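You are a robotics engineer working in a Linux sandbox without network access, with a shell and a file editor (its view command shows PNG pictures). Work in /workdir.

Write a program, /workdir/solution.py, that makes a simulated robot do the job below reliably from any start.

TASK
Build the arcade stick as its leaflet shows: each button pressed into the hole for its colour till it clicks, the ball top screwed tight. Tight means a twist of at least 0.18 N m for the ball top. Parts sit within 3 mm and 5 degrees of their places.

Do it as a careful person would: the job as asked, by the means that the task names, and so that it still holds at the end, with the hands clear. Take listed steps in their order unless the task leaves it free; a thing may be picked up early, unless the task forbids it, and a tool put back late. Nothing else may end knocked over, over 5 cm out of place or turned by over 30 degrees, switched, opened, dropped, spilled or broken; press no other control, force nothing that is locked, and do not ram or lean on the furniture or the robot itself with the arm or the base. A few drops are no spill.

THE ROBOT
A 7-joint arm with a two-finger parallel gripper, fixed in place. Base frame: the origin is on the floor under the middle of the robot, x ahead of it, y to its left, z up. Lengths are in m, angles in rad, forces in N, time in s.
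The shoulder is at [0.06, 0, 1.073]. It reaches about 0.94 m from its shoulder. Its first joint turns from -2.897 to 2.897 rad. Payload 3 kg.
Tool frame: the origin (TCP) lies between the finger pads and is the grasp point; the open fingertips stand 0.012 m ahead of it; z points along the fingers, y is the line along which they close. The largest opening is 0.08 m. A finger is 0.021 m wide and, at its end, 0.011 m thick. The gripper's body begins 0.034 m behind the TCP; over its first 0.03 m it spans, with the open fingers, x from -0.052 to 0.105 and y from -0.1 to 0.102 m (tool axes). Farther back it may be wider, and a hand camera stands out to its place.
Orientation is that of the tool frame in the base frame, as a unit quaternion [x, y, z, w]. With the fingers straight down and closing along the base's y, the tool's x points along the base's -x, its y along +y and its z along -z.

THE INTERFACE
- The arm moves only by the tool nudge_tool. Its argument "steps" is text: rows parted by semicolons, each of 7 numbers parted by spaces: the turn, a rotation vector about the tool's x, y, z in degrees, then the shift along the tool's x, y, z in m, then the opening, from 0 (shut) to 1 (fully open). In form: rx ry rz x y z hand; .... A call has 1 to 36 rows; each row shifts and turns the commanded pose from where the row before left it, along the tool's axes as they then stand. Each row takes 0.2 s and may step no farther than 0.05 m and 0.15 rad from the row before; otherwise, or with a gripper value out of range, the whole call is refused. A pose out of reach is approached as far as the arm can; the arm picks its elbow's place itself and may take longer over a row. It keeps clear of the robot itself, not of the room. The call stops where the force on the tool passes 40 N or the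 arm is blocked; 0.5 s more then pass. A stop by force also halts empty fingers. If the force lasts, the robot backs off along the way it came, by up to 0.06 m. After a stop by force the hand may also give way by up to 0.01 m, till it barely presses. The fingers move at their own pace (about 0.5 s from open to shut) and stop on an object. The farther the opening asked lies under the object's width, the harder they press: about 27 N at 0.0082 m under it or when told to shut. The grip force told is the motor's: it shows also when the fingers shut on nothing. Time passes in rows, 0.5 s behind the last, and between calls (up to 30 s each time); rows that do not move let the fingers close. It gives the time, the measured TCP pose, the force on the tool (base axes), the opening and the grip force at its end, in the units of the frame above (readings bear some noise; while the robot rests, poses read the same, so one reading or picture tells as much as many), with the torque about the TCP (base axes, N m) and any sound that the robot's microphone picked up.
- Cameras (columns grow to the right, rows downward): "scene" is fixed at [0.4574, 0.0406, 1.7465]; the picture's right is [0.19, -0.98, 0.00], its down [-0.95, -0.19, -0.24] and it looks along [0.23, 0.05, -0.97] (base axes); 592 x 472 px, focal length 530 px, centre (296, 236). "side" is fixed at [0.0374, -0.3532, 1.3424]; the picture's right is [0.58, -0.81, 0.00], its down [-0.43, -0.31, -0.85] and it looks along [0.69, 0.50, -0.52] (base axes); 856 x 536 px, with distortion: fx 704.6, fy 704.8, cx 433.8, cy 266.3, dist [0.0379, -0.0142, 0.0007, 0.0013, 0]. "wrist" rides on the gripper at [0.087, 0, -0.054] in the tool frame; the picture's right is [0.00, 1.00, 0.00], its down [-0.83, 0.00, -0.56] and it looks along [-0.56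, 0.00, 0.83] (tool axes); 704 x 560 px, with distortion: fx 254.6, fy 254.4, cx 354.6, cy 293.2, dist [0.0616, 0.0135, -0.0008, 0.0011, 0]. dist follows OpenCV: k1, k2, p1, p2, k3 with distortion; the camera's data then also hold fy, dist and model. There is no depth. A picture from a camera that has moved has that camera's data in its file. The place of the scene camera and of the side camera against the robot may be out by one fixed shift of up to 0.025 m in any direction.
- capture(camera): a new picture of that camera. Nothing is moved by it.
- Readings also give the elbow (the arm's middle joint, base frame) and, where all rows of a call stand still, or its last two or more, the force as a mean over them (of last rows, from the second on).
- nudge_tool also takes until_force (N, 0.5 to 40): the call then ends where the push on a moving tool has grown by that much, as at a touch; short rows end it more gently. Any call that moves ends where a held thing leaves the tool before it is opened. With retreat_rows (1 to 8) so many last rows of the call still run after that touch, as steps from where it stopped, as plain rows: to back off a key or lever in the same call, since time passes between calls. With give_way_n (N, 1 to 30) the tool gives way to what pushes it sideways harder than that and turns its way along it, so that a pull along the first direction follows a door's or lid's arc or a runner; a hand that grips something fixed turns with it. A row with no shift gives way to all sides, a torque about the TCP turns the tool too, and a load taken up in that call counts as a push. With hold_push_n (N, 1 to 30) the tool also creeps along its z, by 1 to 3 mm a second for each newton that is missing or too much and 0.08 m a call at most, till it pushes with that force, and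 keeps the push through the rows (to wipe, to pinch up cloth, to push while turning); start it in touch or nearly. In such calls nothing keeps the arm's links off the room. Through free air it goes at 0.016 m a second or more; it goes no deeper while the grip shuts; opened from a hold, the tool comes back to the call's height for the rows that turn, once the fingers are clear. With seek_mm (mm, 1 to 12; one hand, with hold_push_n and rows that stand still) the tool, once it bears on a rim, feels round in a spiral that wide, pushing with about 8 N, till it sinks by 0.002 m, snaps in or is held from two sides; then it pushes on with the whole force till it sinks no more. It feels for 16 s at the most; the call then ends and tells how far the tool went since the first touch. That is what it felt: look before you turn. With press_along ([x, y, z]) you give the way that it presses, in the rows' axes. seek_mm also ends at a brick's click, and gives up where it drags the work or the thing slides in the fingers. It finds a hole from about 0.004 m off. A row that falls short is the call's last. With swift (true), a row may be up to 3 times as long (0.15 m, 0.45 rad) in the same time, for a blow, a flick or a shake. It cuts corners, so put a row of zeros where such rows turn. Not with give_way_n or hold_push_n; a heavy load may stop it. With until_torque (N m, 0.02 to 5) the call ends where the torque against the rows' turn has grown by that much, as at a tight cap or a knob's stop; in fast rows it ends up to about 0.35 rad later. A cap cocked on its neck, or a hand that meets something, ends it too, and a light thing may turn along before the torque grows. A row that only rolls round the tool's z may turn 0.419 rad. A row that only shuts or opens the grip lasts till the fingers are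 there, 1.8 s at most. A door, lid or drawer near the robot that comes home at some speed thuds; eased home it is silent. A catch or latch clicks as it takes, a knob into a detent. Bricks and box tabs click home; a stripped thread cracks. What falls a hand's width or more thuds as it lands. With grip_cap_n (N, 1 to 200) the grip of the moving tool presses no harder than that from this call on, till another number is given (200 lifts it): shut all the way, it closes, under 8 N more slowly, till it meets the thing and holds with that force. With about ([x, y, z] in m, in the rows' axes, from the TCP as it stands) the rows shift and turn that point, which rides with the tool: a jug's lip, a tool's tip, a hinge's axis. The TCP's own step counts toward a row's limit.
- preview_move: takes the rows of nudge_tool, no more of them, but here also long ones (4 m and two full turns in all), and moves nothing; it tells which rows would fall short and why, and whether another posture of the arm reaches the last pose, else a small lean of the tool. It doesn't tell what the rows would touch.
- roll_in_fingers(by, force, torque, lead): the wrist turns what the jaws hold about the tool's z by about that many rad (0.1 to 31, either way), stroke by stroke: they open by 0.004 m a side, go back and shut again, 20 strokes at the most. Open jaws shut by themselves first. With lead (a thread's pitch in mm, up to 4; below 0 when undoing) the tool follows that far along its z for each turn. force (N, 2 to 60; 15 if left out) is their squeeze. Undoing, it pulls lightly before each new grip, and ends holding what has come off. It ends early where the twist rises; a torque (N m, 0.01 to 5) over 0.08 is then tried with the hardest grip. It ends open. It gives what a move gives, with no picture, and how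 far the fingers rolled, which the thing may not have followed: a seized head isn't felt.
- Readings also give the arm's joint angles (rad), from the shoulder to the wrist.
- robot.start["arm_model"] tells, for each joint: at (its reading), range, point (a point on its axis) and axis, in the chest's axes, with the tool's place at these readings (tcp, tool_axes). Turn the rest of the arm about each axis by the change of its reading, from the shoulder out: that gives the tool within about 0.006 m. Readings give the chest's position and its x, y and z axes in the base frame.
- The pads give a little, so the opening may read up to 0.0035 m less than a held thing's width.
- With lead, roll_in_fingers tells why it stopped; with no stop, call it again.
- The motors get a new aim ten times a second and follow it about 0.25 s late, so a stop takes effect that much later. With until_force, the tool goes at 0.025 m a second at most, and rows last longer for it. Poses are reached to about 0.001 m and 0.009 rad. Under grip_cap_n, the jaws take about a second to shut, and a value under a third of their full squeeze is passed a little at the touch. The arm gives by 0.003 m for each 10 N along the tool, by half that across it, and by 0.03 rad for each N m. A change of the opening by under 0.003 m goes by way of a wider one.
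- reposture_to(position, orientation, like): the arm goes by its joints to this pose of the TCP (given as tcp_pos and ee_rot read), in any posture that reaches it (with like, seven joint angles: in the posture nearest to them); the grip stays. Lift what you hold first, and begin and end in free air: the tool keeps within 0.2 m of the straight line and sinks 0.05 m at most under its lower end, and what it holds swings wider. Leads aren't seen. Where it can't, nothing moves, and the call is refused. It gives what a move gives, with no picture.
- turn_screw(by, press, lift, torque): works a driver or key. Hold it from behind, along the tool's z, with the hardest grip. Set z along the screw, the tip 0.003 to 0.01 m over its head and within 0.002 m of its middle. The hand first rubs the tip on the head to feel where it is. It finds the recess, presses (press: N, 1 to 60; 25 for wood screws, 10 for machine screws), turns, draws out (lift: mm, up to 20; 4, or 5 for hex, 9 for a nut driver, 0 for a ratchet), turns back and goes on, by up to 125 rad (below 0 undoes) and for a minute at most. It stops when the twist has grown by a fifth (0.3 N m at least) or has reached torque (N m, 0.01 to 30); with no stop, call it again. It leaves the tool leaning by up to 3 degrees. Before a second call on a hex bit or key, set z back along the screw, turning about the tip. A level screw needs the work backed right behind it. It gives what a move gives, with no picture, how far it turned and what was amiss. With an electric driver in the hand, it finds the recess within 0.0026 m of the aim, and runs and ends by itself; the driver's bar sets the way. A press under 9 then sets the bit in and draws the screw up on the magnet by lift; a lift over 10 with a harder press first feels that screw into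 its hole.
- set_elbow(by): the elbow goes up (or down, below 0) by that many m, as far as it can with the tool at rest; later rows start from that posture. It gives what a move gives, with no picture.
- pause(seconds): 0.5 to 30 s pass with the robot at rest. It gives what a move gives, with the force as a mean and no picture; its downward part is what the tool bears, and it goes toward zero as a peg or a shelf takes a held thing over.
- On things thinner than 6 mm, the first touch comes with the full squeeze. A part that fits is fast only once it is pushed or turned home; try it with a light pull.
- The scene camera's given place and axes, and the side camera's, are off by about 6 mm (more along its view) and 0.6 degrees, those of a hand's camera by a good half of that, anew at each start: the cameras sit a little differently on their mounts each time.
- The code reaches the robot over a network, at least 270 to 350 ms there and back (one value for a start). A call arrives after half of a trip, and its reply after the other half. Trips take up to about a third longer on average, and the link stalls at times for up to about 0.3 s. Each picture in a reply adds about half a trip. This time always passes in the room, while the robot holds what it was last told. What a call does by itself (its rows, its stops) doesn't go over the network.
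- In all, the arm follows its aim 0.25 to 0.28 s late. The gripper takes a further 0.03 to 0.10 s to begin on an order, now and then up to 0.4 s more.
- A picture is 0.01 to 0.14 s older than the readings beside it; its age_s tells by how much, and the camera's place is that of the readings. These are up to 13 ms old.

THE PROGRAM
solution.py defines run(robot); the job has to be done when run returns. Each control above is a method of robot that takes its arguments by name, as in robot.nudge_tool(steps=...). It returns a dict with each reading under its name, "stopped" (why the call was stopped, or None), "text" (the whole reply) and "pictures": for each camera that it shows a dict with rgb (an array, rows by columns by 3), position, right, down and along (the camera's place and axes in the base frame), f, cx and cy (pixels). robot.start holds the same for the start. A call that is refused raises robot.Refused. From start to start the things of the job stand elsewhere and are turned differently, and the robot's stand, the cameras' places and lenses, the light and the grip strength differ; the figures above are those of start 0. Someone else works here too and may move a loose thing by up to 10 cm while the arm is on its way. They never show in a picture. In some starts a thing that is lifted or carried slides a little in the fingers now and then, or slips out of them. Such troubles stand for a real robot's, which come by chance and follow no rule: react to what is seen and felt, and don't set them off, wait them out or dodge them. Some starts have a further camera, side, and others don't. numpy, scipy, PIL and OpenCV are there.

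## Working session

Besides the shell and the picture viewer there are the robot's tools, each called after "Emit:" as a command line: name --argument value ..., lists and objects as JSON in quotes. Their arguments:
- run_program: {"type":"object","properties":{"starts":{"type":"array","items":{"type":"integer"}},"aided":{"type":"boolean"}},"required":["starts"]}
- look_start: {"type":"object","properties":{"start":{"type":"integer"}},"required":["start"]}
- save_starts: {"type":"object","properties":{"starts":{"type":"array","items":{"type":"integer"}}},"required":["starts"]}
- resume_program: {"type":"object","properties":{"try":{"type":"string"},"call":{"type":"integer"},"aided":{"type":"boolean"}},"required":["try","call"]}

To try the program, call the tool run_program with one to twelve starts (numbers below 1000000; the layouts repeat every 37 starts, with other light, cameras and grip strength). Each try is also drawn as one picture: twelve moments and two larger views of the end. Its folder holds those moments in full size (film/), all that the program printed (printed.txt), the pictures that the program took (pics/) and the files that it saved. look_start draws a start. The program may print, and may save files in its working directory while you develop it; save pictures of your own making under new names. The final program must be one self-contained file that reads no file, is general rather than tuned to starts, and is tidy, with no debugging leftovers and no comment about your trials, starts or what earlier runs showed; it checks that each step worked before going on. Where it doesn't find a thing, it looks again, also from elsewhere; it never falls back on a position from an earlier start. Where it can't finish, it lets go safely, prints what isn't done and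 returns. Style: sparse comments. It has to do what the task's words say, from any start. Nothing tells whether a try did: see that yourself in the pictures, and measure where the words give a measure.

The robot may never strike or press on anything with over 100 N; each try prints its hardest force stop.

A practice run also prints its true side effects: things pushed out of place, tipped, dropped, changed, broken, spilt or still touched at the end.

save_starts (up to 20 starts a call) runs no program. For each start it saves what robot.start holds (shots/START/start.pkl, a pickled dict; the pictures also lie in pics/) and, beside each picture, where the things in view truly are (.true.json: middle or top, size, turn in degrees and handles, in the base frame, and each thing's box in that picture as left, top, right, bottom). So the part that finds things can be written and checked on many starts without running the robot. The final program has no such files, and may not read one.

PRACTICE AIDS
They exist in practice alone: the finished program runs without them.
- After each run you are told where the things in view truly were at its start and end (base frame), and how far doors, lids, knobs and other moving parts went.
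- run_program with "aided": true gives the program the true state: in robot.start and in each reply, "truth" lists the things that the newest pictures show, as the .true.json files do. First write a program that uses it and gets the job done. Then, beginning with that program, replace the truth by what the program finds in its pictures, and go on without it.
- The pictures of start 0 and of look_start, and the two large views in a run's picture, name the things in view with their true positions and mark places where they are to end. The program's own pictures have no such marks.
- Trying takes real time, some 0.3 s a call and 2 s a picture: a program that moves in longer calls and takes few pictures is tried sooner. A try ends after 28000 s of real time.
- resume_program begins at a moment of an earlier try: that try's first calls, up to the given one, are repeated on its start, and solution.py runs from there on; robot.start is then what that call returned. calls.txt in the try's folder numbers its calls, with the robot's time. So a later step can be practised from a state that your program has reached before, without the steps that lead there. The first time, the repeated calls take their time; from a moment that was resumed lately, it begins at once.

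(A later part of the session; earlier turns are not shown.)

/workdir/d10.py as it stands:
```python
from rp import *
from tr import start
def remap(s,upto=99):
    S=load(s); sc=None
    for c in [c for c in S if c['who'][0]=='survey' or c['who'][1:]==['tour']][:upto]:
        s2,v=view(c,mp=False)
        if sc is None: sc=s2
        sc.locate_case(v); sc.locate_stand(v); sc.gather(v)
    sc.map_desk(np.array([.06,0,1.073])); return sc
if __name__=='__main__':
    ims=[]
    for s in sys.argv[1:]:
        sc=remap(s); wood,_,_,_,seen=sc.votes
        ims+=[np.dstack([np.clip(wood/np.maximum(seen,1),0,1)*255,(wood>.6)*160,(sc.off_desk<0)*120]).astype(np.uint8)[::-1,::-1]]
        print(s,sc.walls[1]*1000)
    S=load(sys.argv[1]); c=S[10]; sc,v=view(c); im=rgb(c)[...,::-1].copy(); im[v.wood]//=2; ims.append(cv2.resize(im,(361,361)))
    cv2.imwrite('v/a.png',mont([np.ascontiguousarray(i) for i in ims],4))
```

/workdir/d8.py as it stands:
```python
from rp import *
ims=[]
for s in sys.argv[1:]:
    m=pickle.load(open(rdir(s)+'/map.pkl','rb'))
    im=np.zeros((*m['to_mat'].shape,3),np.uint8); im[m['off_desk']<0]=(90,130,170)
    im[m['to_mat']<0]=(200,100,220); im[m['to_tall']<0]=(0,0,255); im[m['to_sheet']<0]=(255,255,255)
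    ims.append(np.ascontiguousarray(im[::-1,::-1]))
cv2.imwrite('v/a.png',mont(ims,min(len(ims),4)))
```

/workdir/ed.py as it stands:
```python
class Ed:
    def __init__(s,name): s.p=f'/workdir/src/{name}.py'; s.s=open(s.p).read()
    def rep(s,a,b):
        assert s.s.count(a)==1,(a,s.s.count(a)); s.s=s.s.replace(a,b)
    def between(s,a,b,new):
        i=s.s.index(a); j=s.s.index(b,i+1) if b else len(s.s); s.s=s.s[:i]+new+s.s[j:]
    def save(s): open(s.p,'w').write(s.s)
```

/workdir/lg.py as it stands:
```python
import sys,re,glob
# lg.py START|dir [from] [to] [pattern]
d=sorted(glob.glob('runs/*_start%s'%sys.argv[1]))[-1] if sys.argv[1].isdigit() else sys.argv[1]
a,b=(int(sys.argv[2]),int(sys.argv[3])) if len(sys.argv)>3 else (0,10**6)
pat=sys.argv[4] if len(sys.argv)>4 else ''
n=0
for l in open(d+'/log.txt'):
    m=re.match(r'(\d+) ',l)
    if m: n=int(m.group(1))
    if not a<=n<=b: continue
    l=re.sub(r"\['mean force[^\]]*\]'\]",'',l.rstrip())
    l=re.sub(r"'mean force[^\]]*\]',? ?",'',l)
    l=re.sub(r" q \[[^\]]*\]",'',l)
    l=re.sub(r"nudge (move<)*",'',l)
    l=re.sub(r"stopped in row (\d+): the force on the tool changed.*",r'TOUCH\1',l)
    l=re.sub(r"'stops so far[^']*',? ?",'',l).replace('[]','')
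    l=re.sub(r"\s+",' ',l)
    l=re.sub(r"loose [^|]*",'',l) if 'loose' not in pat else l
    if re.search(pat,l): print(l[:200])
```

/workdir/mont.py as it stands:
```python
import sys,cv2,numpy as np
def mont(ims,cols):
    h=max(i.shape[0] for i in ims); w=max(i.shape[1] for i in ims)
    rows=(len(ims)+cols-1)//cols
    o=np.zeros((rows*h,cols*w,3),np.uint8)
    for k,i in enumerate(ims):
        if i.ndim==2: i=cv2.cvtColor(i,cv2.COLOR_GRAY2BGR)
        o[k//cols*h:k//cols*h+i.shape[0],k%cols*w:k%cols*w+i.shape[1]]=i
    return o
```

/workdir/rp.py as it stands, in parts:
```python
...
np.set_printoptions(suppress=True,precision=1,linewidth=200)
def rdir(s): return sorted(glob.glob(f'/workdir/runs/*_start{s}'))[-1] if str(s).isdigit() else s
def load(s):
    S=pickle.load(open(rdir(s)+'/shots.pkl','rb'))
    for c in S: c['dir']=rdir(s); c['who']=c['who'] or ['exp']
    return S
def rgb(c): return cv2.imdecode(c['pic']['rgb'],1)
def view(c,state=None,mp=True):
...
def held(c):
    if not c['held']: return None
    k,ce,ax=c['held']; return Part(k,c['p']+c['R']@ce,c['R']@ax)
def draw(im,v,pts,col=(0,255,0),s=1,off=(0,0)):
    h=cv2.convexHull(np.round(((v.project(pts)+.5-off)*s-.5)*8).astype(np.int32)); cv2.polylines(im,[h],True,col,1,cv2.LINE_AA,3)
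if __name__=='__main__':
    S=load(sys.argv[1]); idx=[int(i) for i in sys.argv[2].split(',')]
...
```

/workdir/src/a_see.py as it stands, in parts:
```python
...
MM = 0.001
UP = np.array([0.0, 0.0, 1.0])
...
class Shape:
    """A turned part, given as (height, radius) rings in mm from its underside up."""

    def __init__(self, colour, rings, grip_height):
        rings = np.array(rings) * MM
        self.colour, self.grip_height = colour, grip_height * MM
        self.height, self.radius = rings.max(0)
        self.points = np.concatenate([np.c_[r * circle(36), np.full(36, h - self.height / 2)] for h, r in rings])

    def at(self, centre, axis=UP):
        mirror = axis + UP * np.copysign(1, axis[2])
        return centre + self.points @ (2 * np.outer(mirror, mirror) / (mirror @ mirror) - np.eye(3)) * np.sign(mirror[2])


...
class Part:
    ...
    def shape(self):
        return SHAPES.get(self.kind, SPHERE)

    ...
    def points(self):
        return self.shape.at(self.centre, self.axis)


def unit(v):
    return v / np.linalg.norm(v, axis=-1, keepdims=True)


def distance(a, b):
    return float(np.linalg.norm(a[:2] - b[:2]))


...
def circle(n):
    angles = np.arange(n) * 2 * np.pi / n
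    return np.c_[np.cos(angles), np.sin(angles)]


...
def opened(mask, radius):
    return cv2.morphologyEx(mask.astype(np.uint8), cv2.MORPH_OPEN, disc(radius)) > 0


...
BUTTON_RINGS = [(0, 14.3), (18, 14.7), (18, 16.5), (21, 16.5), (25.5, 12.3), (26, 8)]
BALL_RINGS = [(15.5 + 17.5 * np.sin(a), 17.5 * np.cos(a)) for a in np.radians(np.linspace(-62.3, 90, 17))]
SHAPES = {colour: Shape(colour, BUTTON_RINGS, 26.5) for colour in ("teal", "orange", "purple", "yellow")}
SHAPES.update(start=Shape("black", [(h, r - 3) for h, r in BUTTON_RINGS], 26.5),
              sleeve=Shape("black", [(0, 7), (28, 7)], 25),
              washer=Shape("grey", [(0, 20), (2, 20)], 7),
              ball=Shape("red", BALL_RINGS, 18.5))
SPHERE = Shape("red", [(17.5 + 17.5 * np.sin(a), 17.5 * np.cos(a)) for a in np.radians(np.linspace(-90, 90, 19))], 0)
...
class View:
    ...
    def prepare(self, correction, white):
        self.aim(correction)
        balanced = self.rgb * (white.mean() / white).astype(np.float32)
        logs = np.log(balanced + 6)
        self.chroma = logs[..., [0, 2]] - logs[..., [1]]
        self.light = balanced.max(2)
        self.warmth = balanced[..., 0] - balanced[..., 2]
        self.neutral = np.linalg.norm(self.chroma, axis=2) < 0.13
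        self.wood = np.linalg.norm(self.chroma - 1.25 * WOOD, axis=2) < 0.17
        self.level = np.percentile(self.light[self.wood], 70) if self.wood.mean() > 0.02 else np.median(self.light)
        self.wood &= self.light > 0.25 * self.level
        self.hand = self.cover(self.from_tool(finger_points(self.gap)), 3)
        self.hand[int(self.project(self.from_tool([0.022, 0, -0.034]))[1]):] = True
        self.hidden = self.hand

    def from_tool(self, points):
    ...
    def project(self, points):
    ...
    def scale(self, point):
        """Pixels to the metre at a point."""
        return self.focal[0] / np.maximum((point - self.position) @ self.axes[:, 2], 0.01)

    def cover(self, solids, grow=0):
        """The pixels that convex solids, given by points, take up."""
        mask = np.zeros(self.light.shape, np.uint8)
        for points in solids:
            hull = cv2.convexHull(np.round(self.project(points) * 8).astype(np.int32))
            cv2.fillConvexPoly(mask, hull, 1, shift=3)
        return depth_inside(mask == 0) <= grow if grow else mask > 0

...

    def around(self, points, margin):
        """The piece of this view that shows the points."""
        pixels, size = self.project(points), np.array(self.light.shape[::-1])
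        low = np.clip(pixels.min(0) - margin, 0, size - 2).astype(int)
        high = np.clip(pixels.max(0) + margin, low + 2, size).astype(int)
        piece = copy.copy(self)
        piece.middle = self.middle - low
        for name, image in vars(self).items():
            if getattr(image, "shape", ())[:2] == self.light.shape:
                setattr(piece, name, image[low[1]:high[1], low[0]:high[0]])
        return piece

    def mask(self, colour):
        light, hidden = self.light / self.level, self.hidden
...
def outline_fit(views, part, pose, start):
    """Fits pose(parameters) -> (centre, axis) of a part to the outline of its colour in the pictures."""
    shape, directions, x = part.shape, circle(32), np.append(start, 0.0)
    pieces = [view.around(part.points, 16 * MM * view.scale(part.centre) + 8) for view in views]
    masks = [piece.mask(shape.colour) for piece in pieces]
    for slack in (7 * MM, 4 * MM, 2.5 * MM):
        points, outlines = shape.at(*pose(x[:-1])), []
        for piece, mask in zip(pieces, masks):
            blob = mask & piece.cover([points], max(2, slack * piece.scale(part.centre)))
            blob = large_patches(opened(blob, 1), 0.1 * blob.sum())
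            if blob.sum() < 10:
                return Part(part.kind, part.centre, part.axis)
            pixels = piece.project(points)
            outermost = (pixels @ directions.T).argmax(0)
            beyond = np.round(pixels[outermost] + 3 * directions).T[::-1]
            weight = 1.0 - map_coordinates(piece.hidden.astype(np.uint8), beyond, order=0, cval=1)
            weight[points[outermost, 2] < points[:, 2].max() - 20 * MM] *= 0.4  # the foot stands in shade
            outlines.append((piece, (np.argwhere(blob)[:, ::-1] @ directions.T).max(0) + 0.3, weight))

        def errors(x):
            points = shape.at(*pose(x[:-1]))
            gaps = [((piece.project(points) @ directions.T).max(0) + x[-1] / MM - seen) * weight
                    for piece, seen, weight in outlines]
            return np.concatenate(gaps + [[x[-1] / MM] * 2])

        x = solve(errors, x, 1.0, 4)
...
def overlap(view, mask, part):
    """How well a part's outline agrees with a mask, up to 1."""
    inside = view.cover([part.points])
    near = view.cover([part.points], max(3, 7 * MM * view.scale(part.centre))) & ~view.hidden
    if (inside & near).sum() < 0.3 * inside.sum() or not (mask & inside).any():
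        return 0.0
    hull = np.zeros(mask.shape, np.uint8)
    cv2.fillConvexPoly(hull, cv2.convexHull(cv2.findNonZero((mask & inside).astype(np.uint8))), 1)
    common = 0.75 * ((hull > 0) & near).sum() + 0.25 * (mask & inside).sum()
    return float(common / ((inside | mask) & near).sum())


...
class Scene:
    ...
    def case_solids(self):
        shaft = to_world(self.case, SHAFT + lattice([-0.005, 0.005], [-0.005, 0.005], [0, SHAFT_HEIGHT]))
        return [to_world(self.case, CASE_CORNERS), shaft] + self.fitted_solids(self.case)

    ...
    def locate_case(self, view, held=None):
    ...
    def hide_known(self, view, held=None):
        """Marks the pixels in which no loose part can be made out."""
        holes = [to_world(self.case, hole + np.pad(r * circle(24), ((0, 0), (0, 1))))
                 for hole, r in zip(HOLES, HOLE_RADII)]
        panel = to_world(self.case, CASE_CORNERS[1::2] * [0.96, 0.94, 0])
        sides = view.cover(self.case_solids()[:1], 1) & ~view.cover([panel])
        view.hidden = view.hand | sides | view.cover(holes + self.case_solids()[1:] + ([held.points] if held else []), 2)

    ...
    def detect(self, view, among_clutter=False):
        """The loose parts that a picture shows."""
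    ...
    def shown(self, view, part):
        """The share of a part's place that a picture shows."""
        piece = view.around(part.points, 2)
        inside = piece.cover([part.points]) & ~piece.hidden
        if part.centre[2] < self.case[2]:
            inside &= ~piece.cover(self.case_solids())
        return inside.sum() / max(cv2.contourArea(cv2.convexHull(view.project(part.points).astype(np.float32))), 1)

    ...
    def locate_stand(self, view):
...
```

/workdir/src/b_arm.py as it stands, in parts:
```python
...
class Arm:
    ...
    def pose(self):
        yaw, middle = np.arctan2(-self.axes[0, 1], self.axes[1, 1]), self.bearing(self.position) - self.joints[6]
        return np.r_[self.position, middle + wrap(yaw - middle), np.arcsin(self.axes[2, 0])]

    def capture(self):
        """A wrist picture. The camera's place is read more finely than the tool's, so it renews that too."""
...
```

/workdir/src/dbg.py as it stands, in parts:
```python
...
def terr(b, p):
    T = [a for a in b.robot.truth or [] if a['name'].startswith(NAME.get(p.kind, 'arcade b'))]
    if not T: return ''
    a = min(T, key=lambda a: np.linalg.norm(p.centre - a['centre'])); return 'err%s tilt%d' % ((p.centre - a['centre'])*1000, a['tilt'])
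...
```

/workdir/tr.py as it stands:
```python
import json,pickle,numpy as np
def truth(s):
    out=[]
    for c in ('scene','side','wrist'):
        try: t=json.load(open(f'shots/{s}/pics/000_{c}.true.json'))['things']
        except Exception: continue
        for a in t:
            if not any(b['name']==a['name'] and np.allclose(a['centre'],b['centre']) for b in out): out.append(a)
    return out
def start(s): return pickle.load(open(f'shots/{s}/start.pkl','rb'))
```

View /workdir/v/a.png

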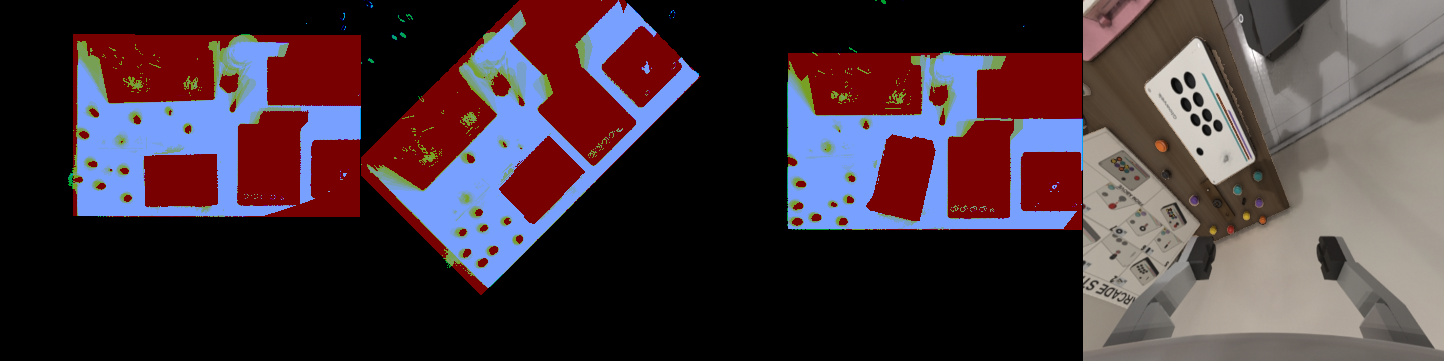

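```bash
cd /workdir && python - <<'E'
from ed import Ed
e=Ed('a_see')
e.rep("opened(wood > 0.6, 3), 0.01","opened(wood > 0.6 * seen, 3), 0.01")
e.rep("limits = (grid.points[top][:, :2] @ normals.T).max(0)","limits = np.sort(grid.points[top][:, :2] @ normals.T, 0)[-20]")
e.rep("0.55 * height - 0.83 * past","0.43 * height - 0.9 * past")
e.save()
E
python d10.py 80 95 104 86 91 109 93 101 94 76
cat > d11.py <<'E'
from rp import *
NAME = {'start':'small','sleeve':'shaft','washer':'dust','ball':'ball'}
def target(c):
    T=[a for a in c['truth'] or [] if a['name'].startswith(('arcade b','small','shaft','dust','ball'))]
    a=min(T,key=lambda a:distance(np.array(a['centre']),c['p']),default=None)
    return a if a and distance(np.array(a['centre']),c['p'])<.012 else None
def kind_of(a,v):
    for k,n in NAME.items():
        if a['name'].startswith(n): return k
    ins=v.cover([SHAPES['teal'].at(np.array(a['centre']))])
    return max(('teal','orange','purple','yellow'),key=lambda k:(v.mask(k)&ins).sum())
def picks(runs):
    for r in runs:
        for i,c in enumerate(load(r)):
            if c['who'][0]!='pick' or c['held']: continue
            a=target(c)
            if not a: continue
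            sc,v=view(c); sc.hide_known(v); h=c['p'][2]-a['centre'][2]
            yield r,i,c,sc,v,a,kind_of(a,v),('hover' if h>.07 else 'low' if h>.025 else 'grip')
def crop(c,v,k,a,part=None,W=175,text=''):
    p=np.array(a['centre']); s=v.scale(p); u=v.project(p); h=int(s*.03); x0,y0=(u-h).astype(int)
    pad=lambda im: cv2.copyMakeBorder(im,200,200,200,200,0)[y0+200:y0+200+2*h,x0+200:x0+200+2*h]
    im=cv2.resize(pad(rgb(c))[...,::-1],(W,W),interpolation=cv2.INTER_CUBIC); im=np.clip(im*(170/v.level),0,255).astype(np.uint8)
    m=cv2.resize(pad(v.mask(SHAPES[k].colour).astype(np.uint8)),(W,W),interpolation=cv2.INTER_NEAREST)
    cv2.drawContours(im,cv2.findContours(m,cv2.RETR_LIST,cv2.CHAIN_APPROX_NONE)[0],-1,(255,255,0),1)
    if a['tilt']<10: draw(im,v,SHAPES[k].at(p),(0,255,0),W/(2*h),(x0,y0))
    if part: draw(im,v,part.points,(0,0,255),W/(2*h),(x0,y0))
    cv2.putText(im,text,(2,12),0,.4,(255,255,255),1); return im
if __name__=='__main__':
    ims=[]
    for r,i,c,sc,v,a,k,st in picks(sys.argv[1].split(',')):
        if k in sys.argv[2].split(',') and st in sys.argv[3].split(','):
            ims.append(crop(c,v,k,a,None,175,'%s#%d p%d'%(r,i,np.degrees(np.arcsin(c['R'][2,0])))))
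    print(len(ims)); cv2.imwrite('v/a.png',mont(ims[:48],8))
E
python d11.py 86,51,91,109,93,101,104,94 orange,yellow low,grip
```

```text
80 [693.9 458.1 953.4]
95 [1054.2  489.7  727.8]
104 [1003.2  689.6  506.4]
86 [1053.2  491.4  725. ]
91 [953.  744.1 444.3]
109 [954.  692.7 529.4]
93 [1067.1  641.   531. ]
101 [949.6 591.  613. ]
94 [1001.5  642.2  573.8]
76 [951.4 791.9 392.1]
25
```

View /workdir/v/a.png

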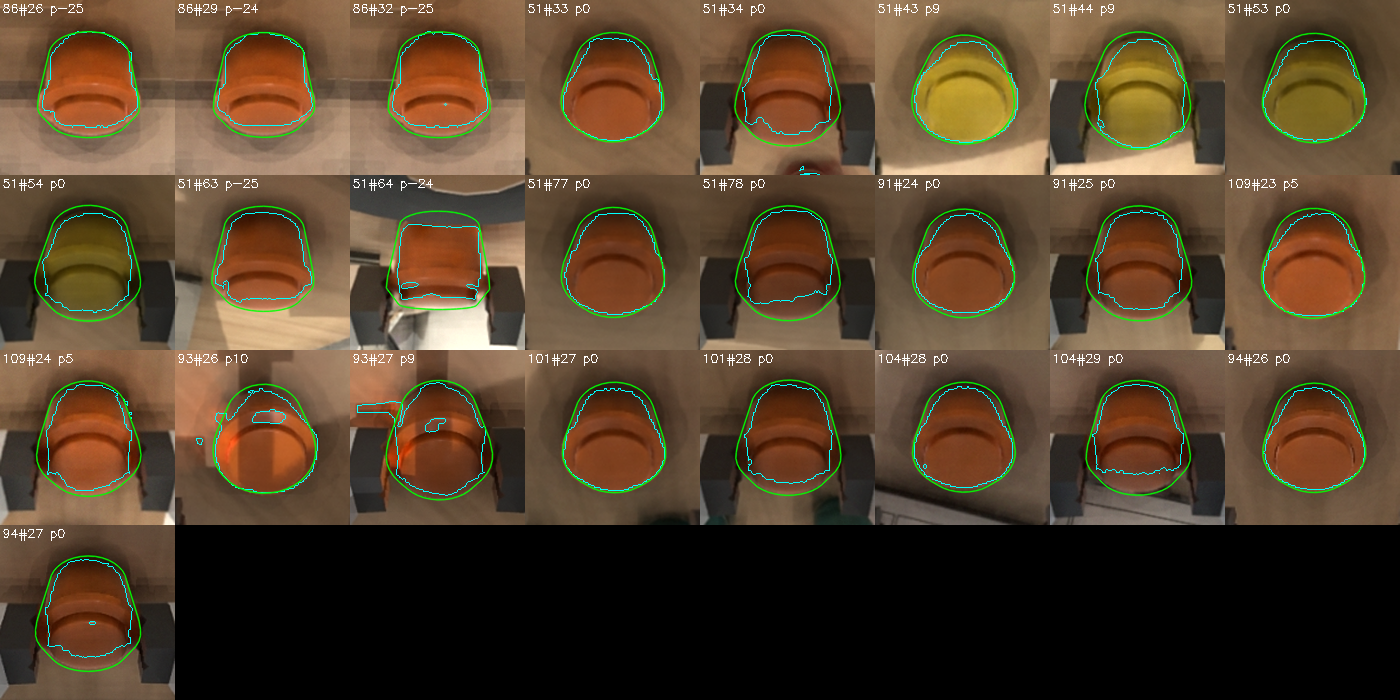

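```bash
cd /workdir && cat > solution.py <<'E'
import numpy as np
from scipy.spatial.transform import Rotation
def run(robot):
    r = robot.start
    print([k for k in r])
    R = Rotation.from_quat(r['ee_rot']).as_matrix()
    down = (np.array([0, 0, -1.]) @ R).round(4).tolist()
    def show(r):
        print(r['time'], r['tcp_pos'], r['ft_force'], r['grip_width'], r['text'].split('\n')[9:], r['stopped'])
        T = robot.capture(camera='wrist')['truth']
        print([(a['centre'], a['tilt']) for a in T if a['name'].startswith('arcade b') and np.linalg.norm(np.array(a['centre']) - r['tcp_pos']) < .025])
    show(r)
    d = np.array(down) * .001
    r = robot.nudge_tool(steps=';'.join(['0 0 0 %f %f %f 0' % tuple(d)] * 12), until_force=2.5); show(r)
    r = robot.nudge_tool(steps='0 0 0 0 0 0 0;0 0 0 0 0 0 0', hold_push_n=3, seek_mm=5, press_along=down); show(r)
E
```

```text
(no output)
```

Emit:
resume_program --try "runs/018_start51" --call 260 --aided true

```text
start 51: the program ran to its end; ended at 702 s after 5 calls; force stops 0; side effects: as case is still touched; as button7 is still touched; picture: runs/020_start51/film.png
truly, at the start (base frame, m): arcade stick case middle [0.413, 0.31, 0.786], turned -90.0 degrees; shaft sleeve middle [0.338, 0.492, 0.754], turned 38.0 degrees; dust washer middle [0.581, 0.584, 0.763], turned -92.0 degrees; arcade button middle [0.579, 0.316, 0.753], turned 92.0 degrees; arcade button middle [0.322, 0.547, 0.753], turned 135.0 degrees; arcade button middle [0.426, 0.534, 0.753], turned -55.0 degrees; arcade button middle [0.502, 0.562, 0.753], turned 133.0 degrees; arcade button middle [0.459, 0.687, 0.753], turned 44.0 degrees; arcade button middle [0.298, 0.639, 0.753], turned 10.0 degrees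; arcade button middle [0.502, 0.625, 0.753], turned 20.0 degrees; arcade button middle [0.656, 0.623, 0.753], turned 39.0 degrees; small start button middle [0.555, 0.397, 0.753], turned -125.0 degrees; ball top middle [0.377, 0.614, 0.756], turned 170.0 degrees
truly, at the end (base frame, m): arcade stick case middle [0.413, 0.31, 0.786], turned -90.0 degrees; shaft sleeve middle [0.338, 0.492, 0.754], turned 38.0 degrees; dust washer middle [0.581, 0.584, 0.763], turned -92.0 degrees; arcade button middle [0.419, 0.308, 0.789], turned 92.0 degrees; arcade button middle [0.433, 0.275, 0.789], turned 37.0 degrees; arcade button middle [0.433, 0.239, 0.789], turned -88.0 degrees; arcade button middle [0.427, 0.203, 0.789], turned 121.0 degrees; arcade button middle [0.38, 0.315, 0.789], turned -36.0 degrees; arcade button middle [0.394, 0.282, 0.789], turned 9.0 degrees; arcade button middle [0.394, 0.246, 0.789], turned 11.0 degrees; arcade button middle [0.388, 0.21, 0.798], turned 130.0 degrees; small start button middle [0.479, 0.342, 0.789], turned -124.0 degrees; ball top middle [0.377, 0.614, 0.756], turned 170.0 degrees; memory stick middle [0.448, 0.069, 0.769], turned -90.0 degrees; memory stick middle [0.448, 0.019, 0.769], turned -90.0 degrees; parts holder middle [0.453, -0.03, 0.759], turned -90.0 degrees
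['stopped', 'text', 'time', 'tcp_pos', 'ee_rot', 'ft_force', 'mean force', 'moment', 'grip_width', 'grip_force', 'joint angles', 'elbow', "joints allow a turn about the tool's z of", 'chest position', 'chest axes', 'truth', 'pictures', 'arm_model']
693.3 [0.3879, 0.2122, 0.823] [0.3, -0.2, -0.5] 0.0315 ['elbow: [0.2281, -0.0761, 1.346]', "joints allow a turn about the tool's z of: [4.363, -2.618]", 'chest position: [-0.0, -0.0, 1.0731]', 'chest axes: [[1.0, 0.0, 0.0], [0.0, 1.0, 0.0], [0.0, 0.0, 1.0]]'] None
[([0.387, 0.214, 0.812], 2)]
695.9 [0.3883, 0.2115, 0.8183] [0.2, -0.5, 1.4] 0.0315 ["joints allow a turn about the tool's z of: [4.363, -2.618]", 'chest position: [-0.0, -0.0, 1.0731]', 'chest axes: [[1.0, 0.0, 0.0], [0.0, 1.0, 0.0], [0.0, 0.0, 1.0]]', "stopped in row 7: the force on the tool changed by as much as was asked; the commanded pose now lies on the row's line, as far along as the tool got"] stopped in row 7: the force on the tool changed by as much as was asked; the commanded pose now lies on the row's line, as far along as the tool got
[([0.387, 0.213, 0.807], 2)]
701.5 [0.3887, 0.2084, 0.8092] [0.2, 0.0, 0.9] 0.0315 ['elbow: [0.2397, -0.0763, 1.3343]', "joints allow a turn about the tool's z of: [4.363, -2.618]", 'the tool went since the first touch: [0.0004, -0.0028, -0.0089]', 'chest position: [-0.0, -0.0, 1.0731]', 'chest axes: [[1.0, 0.0, 0.0], [0.0, 1.0, 0.0], [0.0, 0.0, 1.0]]', 'stopped in row 2: it sank and bears again, or is held from two sides; the commanded pose is now the measured one'] stopped in row 2: it sank and bears again, or is held from two sides; the commanded pose is now the measured one
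[([0.388, 0.21, 0.798], 2)]
```

```bash
cd /workdir
python d11.py 91,109,93,101,86,104,94,76,80,95,46,51 start,sleeve hover,low
```

```text
Traceback (most recent call last):
  File "/workdir/d11.py", line 31, in <module>
    for r,i,c,sc,v,a,k,st in picks(sys.argv[1].split(',')):
                             ~~~~~^^^^^^^^^^^^^^^^^^^^^^^^
  File "/workdir/d11.py", line 14, in picks
    for i,c in enumerate(load(r)):
                         ~~~~^^^
  File "/workdir/rp.py", line 10, in load
    S=pickle.load(open(rdir(s)+'/shots.pkl','rb'))
                  ~~~~^^^^^^^^^^^^^^^^^^^^^^^^^^^
FileNotFoundError: [Errno 2] No such file or directory: '/workdir/runs/020_start51/shots.pkl'
```

View /workdir/v/a.png

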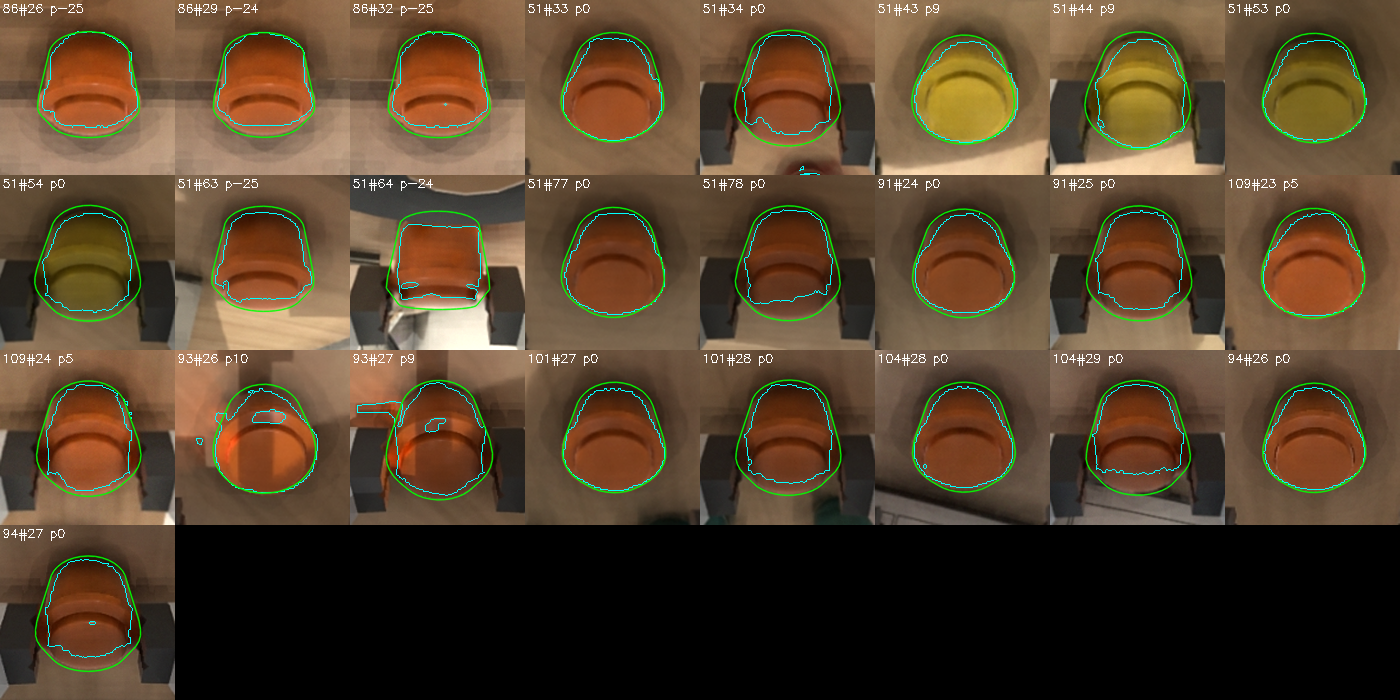

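```bash
cd /workdir && sed -i "s|def rdir(s): return sorted(glob.glob(f'/workdir/runs/\*_start{s}'))\[-1\]|def rdir(s): return os.path.dirname(sorted(glob.glob(f'/workdir/runs/*_start{s}/shots.pkl'))[-1])|" rp.py && sed -i "s|d=sorted(glob.glob('runs/\*_start%s'%sys.argv\[1\]))\[-1\]|d=sorted(glob.glob('runs/*_start%s/log.txt'%sys.argv[1]))[-1][:-8]|" lg.py && python d11.py 91,109,93,101,86,104,94,76,80,95,46,51 start,sleeve hover,low
```

```text
48
```

View /workdir/v/a.png

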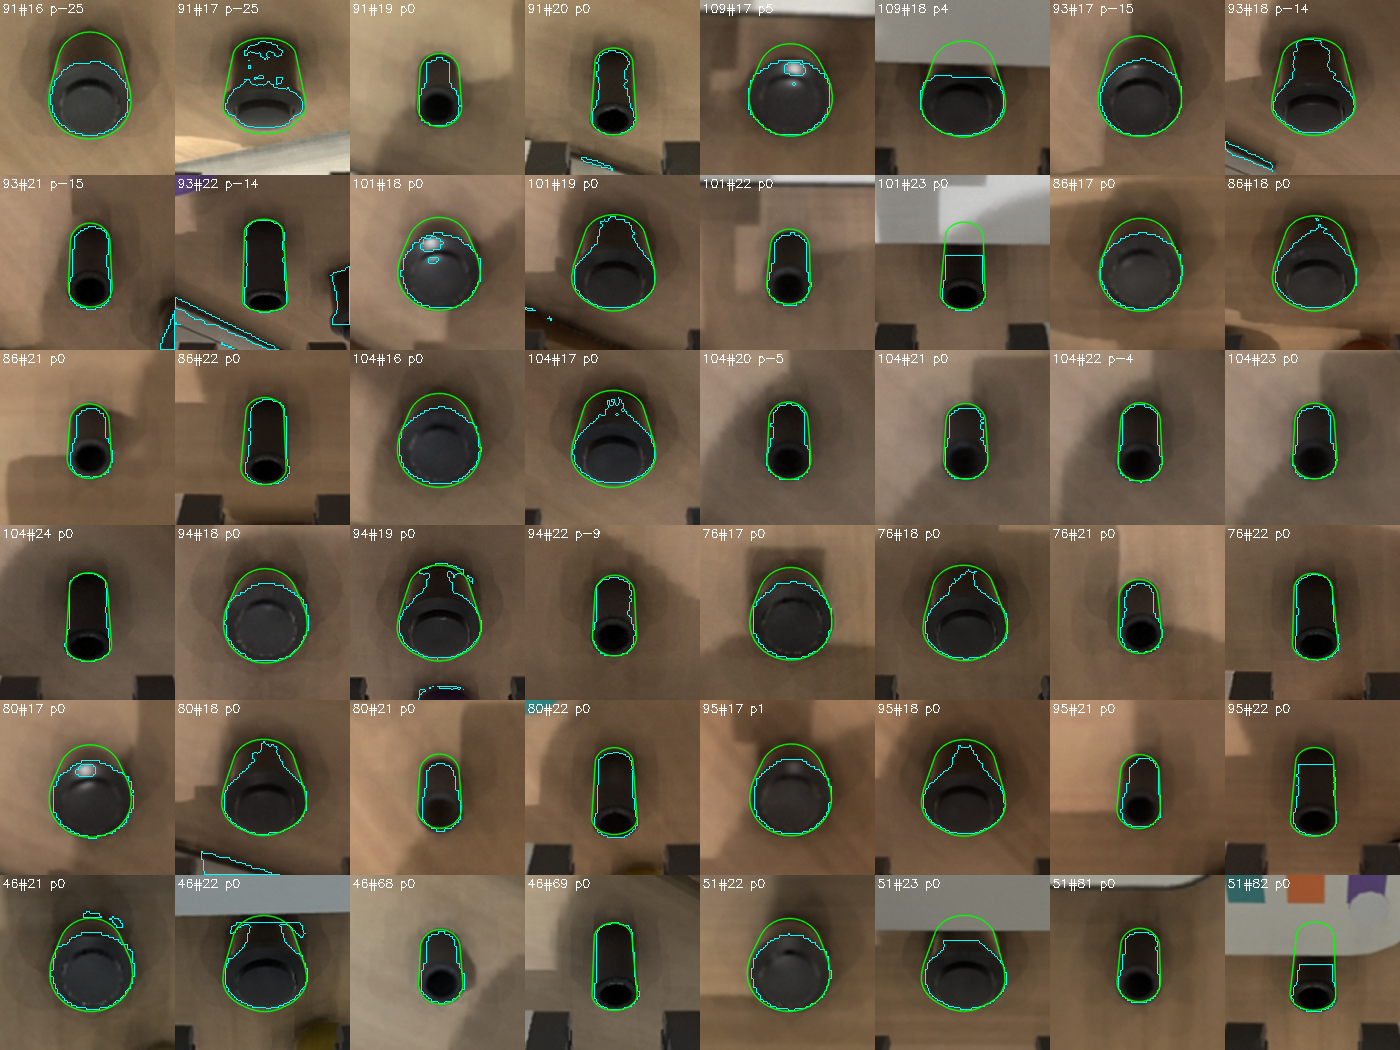

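```bash
cd /workdir && python - <<'E'
from ed import Ed
e=Ed('a_see')
e.rep("""    def around(self, points, margin):
        \"\"\"The piece of this view that shows the points.\"\"\"
""","""    def around(self, points, margin):
        \"\"\"The piece of this view that shows the points, with the panel counted as hiding what is below it.\"\"\"
""")
e.rep("""                setattr(piece, name, image[low[1]:high[1], low[0]:high[0]])
""","""                setattr(piece, name, image[low[1]:high[1], low[0]:high[0]])
        if points[:, 2].max() < self.panel_height:
            piece.hidden = piece.hidden | piece.panel
""")
e.rep("""        self.hidden = self.hand
""","""        self.hidden, self.panel, self.panel_height = self.hand, None, 0.0
""")
e.rep("""        sides = view.cover(self.case_solids()[:1], 1) & ~view.cover([panel])
""","""        view.panel, view.panel_height = view.cover([panel]), self.case[2]
        sides = view.cover(self.case_solids()[:1], 2) & ~view.panel
""")
e.rep("""        if part.centre[2] < self.case[2]:
            inside &= ~piece.cover(self.case_solids())
""","")
e.rep("""    def __init__(self, colour, rings, grip_height):
        rings = np.array(rings) * MM
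        self.colour, self.grip_height = colour, grip_height * MM
        self.height, self.radius = rings.max(0)
        self.points = np.concatenate([np.c_[r * circle(36), np.full(36, h - self.height / 2)] for h, r in rings])
""","""    def __init__(self, colour, rings, grip_height, foot=1.0):
        rings = np.array(rings) * MM
        self.colour, self.grip_height = colour, grip_height * MM
        self.height, self.radius = rings.max(0)
        self.points = np.concatenate([np.c_[r * circle(36), np.full(36, h - self.height / 2)] for h, r in rings])
        self.trust = np.repeat(np.where(rings[:, 0] < 10 * MM, foot, 1.0), 36)
""")
e.rep('''from its underside up."""''','''from its underside up. Its foot stands in shade
    and mirrors the desk, so the outline there is trusted less."""''')
e.rep("Shape(colour, BUTTON_RINGS, 26.5)","Shape(colour, BUTTON_RINGS, 26.5, 0.4)")
e.rep("for h, r in BUTTON_RINGS], 26.5)","for h, r in BUTTON_RINGS], 26.5, 0.05)")
e.rep("(28, 7)], 25)","(28, 7)], 25, 0.3)")
e.rep("BALL_RINGS, 18.5)","BALL_RINGS, 18.5, 0.4)")
e.rep("""            weight[points[outermost, 2] < points[:, 2].max() - 20 * MM] *= 0.4  # the foot stands in shade
""","""            weight *= shape.trust[outermost] if standing else 1.0
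""")
e.rep("""    masks = [piece.mask(shape.colour) for piece in pieces]
""","""    masks, standing = [piece.mask(shape.colour) for piece in pieces], pose(start)[1][2] > 0.95
""")
e.rep("""    near = view.cover([part.points], max(3, 7 * MM * view.scale(part.centre))) & ~view.hidden
""","""    near = view.cover([part.points], max(3, 7 * MM * view.scale(part.centre))) & ~view.hidden
    if part.stands:
        near &= mask | ~inside | view.cover([part.points[part.shape.trust > 0.1]])
""")
e.save()
E
cat > ev.py <<'E'
from d11 import *
import collections, multiprocessing as mp
RUNS='91,109,93,101,86,104,94,76,80,95,46,51,54'
def one(r):
    out=[]; S=load(r)
    for i,c in enumerate(S):
        if c['who'][0] in ('find_case','calibrate') or (i>40 and i%3 and c['who'][0]!='pick'): continue
        sc,v=view(c)
        if c['who'][0]=='survey':
            m=view(S[14])[0]
            for k in ('to_mat','to_tall','to_sheet','past_sheet_edge','off_desk','walls','grid'): setattr(sc,k,getattr(m,k))
        sc.locate_case(v,held(c)); sc.locate_stand(v); sc.hide_known(v,held(c)); F=sc.detect(v)
        T=[a for a in c['truth'] if a['name'].startswith(('arcade b','small','shaft','dust','ball'))]
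        tg=target(c) if c['who'][0]=='pick' else None; h=c['p'][2]-.753
        st=lambda a: ('hover' if h>.07 else 'low' if h>.025 else 'grip') if a is tg else 'other'
        used=set()
        for p in F:
            a=min([a for a in T if a['name'].startswith(NAME.get(p.kind,'arcade b'))],key=lambda a:distance(p.centre,np.array(a['centre'])),default=None)
            ok=a and distance(p.centre,np.array(a['centre']))<.015
            if ok: used.add(id(a))
            out.append(dict(r=r,i=i,kind=p.kind,res=('ok' if p.stands==(a['tilt']<45) or p.kind=='ball' else 'pose') if ok else 'false',st=st(a) if ok else 'other',match=p.match,centre=p.centre,axis=p.axis,err=distance(p.centre,np.array(a['centre'])) if ok else 0))
        for a in T:
            p=np.array(a['centre'])
            if id(a) in used or p[2]>.77: continue
            k=next((k for k,n in NAME.items() if a['name'].startswith(n)),'teal'); part=Part(k,p)
            if sc.shown(v,part)>.9 and v.scale(p)>700 and unit(v.position-p)[2]>.6: out.append(dict(r=r,i=i,kind=k,res='miss',st=st(a),match=0,centre=p,axis=UP,err=0))
    return out
if __name__=='__main__':
    if sys.argv[1]=='run':
        O=sum(mp.Pool(2).map(one,(sys.argv[2] if len(sys.argv)>2 else RUNS).split(',')),[]); pickle.dump(O,open('v/ev.pkl','wb'))
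        g=lambda o:o['kind'] if o['kind'] in NAME else 'button'
        for k in ('button',*NAME):
            for st in ('hover','low','other'):
                o=[x for x in O if g(x)==k and x['st']==st]; e=np.array([x['err'] for x in o if x['res']=='ok'] or [0])*1000
                print(k,st,dict(collections.Counter(x['res'] for x in o)),'err',np.percentile(e,[50,90,100]),'match',np.percentile([x['match']*100 for x in o if x['res']=='ok'] or [0],[0,10,50]).round())
    else:
        O=[o for o in pickle.load(open('v/ev.pkl','rb')) if eval(sys.argv[1],{},o)]; ims=[]; print(len(O)); cache={}
        for o in O[::max(1,len(O)//32)][:32]:
            if o['r'] not in cache: cache={o['r']:load(o['r'])}
            c=cache[o['r']][o['i']]; sc,v=view(c); sc.hide_known(v)
            try: ims.append(crop(c,v,o['kind'],dict(centre=o['centre'],tilt=90),Part(o['kind'],o['centre'],o['axis']),175,'%s#%d %s %s %d'%(o['r'],o['i'],o['kind'][:2],o['res'],o['match']*100)))
            except Exception: pass
        cv2.imwrite('v/a.png',mont(ims,8))
E
time OMP_NUM_THREADS=1 python ev.py run
```

```text
button hover {'ok': 43} err [0.9 1.6 2.5] match [83. 86. 91.]
button low {'ok': 35, 'miss': 1} err [0.8 1.7 3.5] match [76. 82. 88.]
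button other {'ok': 1215, 'false': 13} err [ 1.   2.4 10.5] match [64. 80. 87.]
start hover {'ok': 16} err [0.9 1.2 1.3] match [81. 82. 89.]
start low {'ok': 14} err [1.2 1.9 2.7] match [81. 81. 93.]
start other {'false': 78, 'ok': 122} err [1.2 2.3 4.8] match [54. 66. 86.]
sleeve hover {'ok': 15} err [0.4 1.1 1.8] match [68. 74. 85.]
sleeve low {'ok': 8, 'pose': 1} err [0.6 0.8 1. ] match [84. 88. 92.]
sleeve other {'false': 60, 'ok': 126, 'pose': 19, 'miss': 3} err [0.8 2.4 8.2] match [51. 67. 83.]
washer hover {'ok': 13} err [0.8 1.1 1.3] match [85. 86. 87.]
washer low {'ok': 13} err [0.7 1.1 1.2] match [84. 85. 86.]
washer other {'ok': 160, 'false': 61, 'miss': 1} err [1.  1.8 8.5] match [62. 72. 84.]
ball hover {'ok': 5} err [0.7 0.8 0.8] match [91. 91. 94.]
ball low {'ok': 4} err [1.  1.1 1.1] match [86. 87. 89.]
ball other {'ok': 166, 'false': 18} err [ 0.8  2.3 13.9] match [61. 83. 89.]
real	6m55.048s
user	13m9.821s
sys	0m12.096s
```

```bash
cd /workdir && python ev.py "res=='false' and kind in ('start','sleeve','washer')"; cp v/a.png v/b.png;  python ev.py "res=='false' and kind not in ('start','sleeve','washer')"; python - <<'E'
import cv2,numpy as np
cv2.imwrite('/workdir/v/a.png',np.vstack([cv2.imread('/workdir/v/b.png'),cv2.imread('/workdir/v/a.png')]))
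E
```

```text
199
31
```

View /workdir/v/a.png

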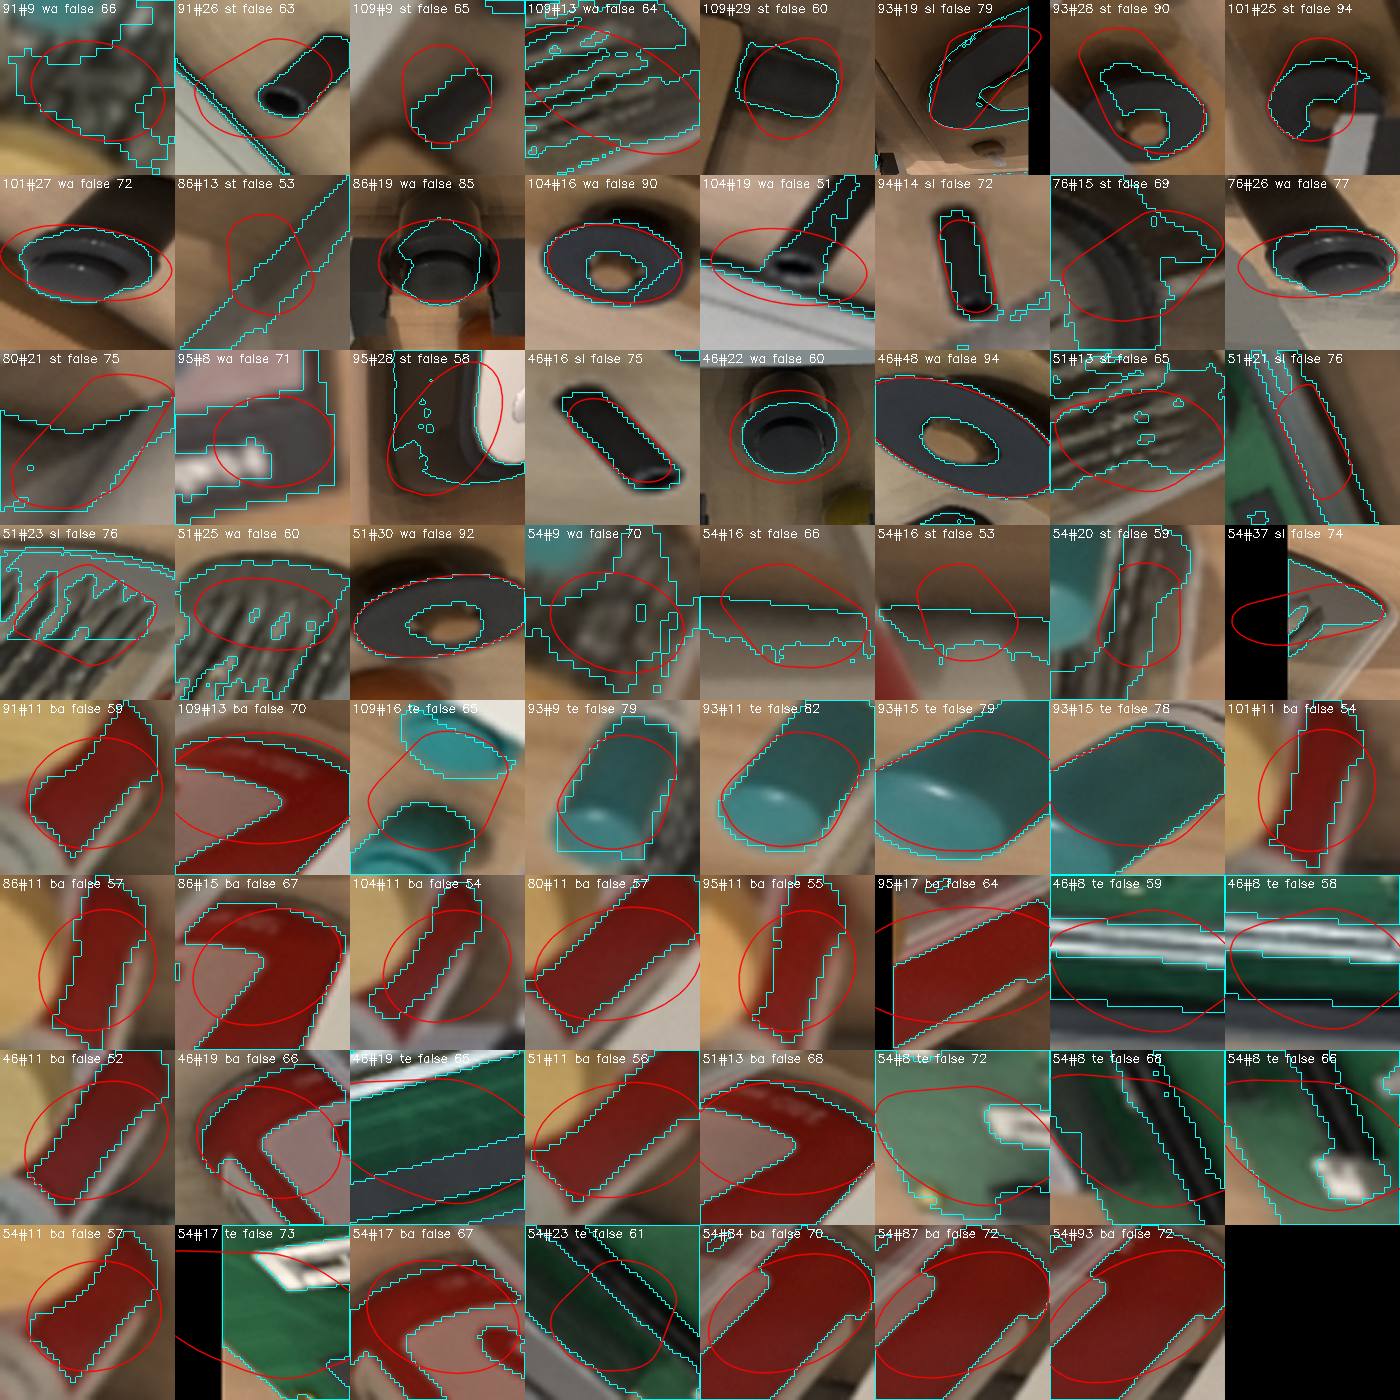

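```bash
cd /workdir && python - <<'E'
from d11 import *
O=pickle.load(open('v/ev.pkl','rb'))
for r,i in (('104',16),('46',48),('51',30)):
    c=load(r)[i]; sc,v=view(c); a=[a for a in c['truth'] if a['name'].startswith('dust')][0]
    o=[o for o in O if o['r']==r and o['i']==i and o['kind']=='washer'][0]
    print(r,i,sc.stand[:2]*1000,np.array(a['centre'])*1000,o['centre']*1000,unit(v.position-a['centre'])[2].round(2))
rows=[]
cache={}
for o in O:
    if o['kind']=='sleeve' and (o['res']=='pose' or o['r']=='109' and o['res']=='ok') or o['res']=='miss':
        if o['r'] not in cache: cache={o['r']:load(o['r'])}
        c=cache[o['r']][o['i']]; sc,v=view(c); sc.hide_known(v)
        a=min(c['truth'],key=lambda a:distance(o['centre'],np.array(a['centre']))); p=np.array(a['centre'])
        up=outline_fit([v],Part(o['kind'],p),lambda x:(np.append(x,.754),UP),p[:2])
        rows.append('%s#%d %s %s el%.2f sc%.1f up%d got%d'%(o['r'],o['i'],o['kind'][:2],o['res'],unit(v.position-p)[2],v.scale(p)/1000,up.match*100,o['match']*100))
print('; '.join(rows))
E
```

```text
104 16 [609.7 516.1] [612. 510. 763.] [647.6 519.6 741.5] 0.5
46 48 [604.3 446.4] [609. 440. 763.] [624.  438.4 752. ] 0.58
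51 30 [577.6 573.4] [581. 584. 763.] [598.4 603.3 752.7] 0.42
91#12 sl pose el0.67 sc0.8 up72 got79; 91#23 sl pose el0.63 sc1.1 up79 got88; 109#8 sl ok el0.77 sc0.5 up44 got75; 109#11 sl ok el0.80 sc0.6 up48 got89; 109#12 sl ok el0.93 sc1.0 up75 got94; 109#13 sl ok el0.92 sc1.1 up56 got88; 109#15 sl pose el0.76 sc1.0 up92 got92; 109#16 sl ok el0.66 sc0.6 up41 got74; 109#17 sl ok el0.88 sc1.1 up42 got93; 109#18 sl ok el0.71 sc1.7 up58 got86; 109#20 sl ok el0.87 sc1.1 up43 got93; 109#21 sl ok el0.87 sc1.1 up43 got93; 109#22 sl ok el0.66 sc1.1 up48 got93; 109#25 sl ok el0.65 sc1.1 up47 got93; 109#26 sl miss el0.94 sc1.5 up65 got0; 109#27 sl pose el0.86 sc2.5 up80 got80; 109#28 sl pose el0.78 sc3.2 up84 got85; 109#29 sl miss el0.95 sc1.5 up64 got0; 93#12 sl pose el0.63 sc0.7 up70 got79; 93#15 sl pose el0.68 sc0.8 up77 got85; 86#38 sl miss el0.94 sc4.7 up85 got0; 104#12 sl pose el0.66 sc0.8 up69 got77; 104#14 sl pose el0.51 sc0.6 up60 got75; 94#11 sl pose el0.59 sc0.6 up65 got82; 94#12 sl pose el0.68 sc0.7 up65 got72; 94#13 sl pose el0.73 sc0.8 up80 got84; 94#16 sl pose el0.60 sc0.7 up70 got82; 76#14 sl pose el0.55 sc0.6 up57 got72; 76#16 sl pose el0.61 sc0.8 up77 got86; 80#19 st miss el0.63 sc2.4 up76 got0; 95#26 te miss el0.74 sc1.9 up0 got0; 46#43 sl pose el0.64 sc0.9 up75 got87; 46#63 sl pose el0.63 sc1.0 up78 got90; 51#20 wa miss el0.60 sc0.9 up88 got0; 51#29 te miss el0.61 sc2.5 up87 got0; 54#15 sl pose el0.60 sc0.9 up73 got83; 54#45 sl pose el0.64 sc1.1 up75 got86; 54#82 sl pose el0.73 sc1.9 up77 got83
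```

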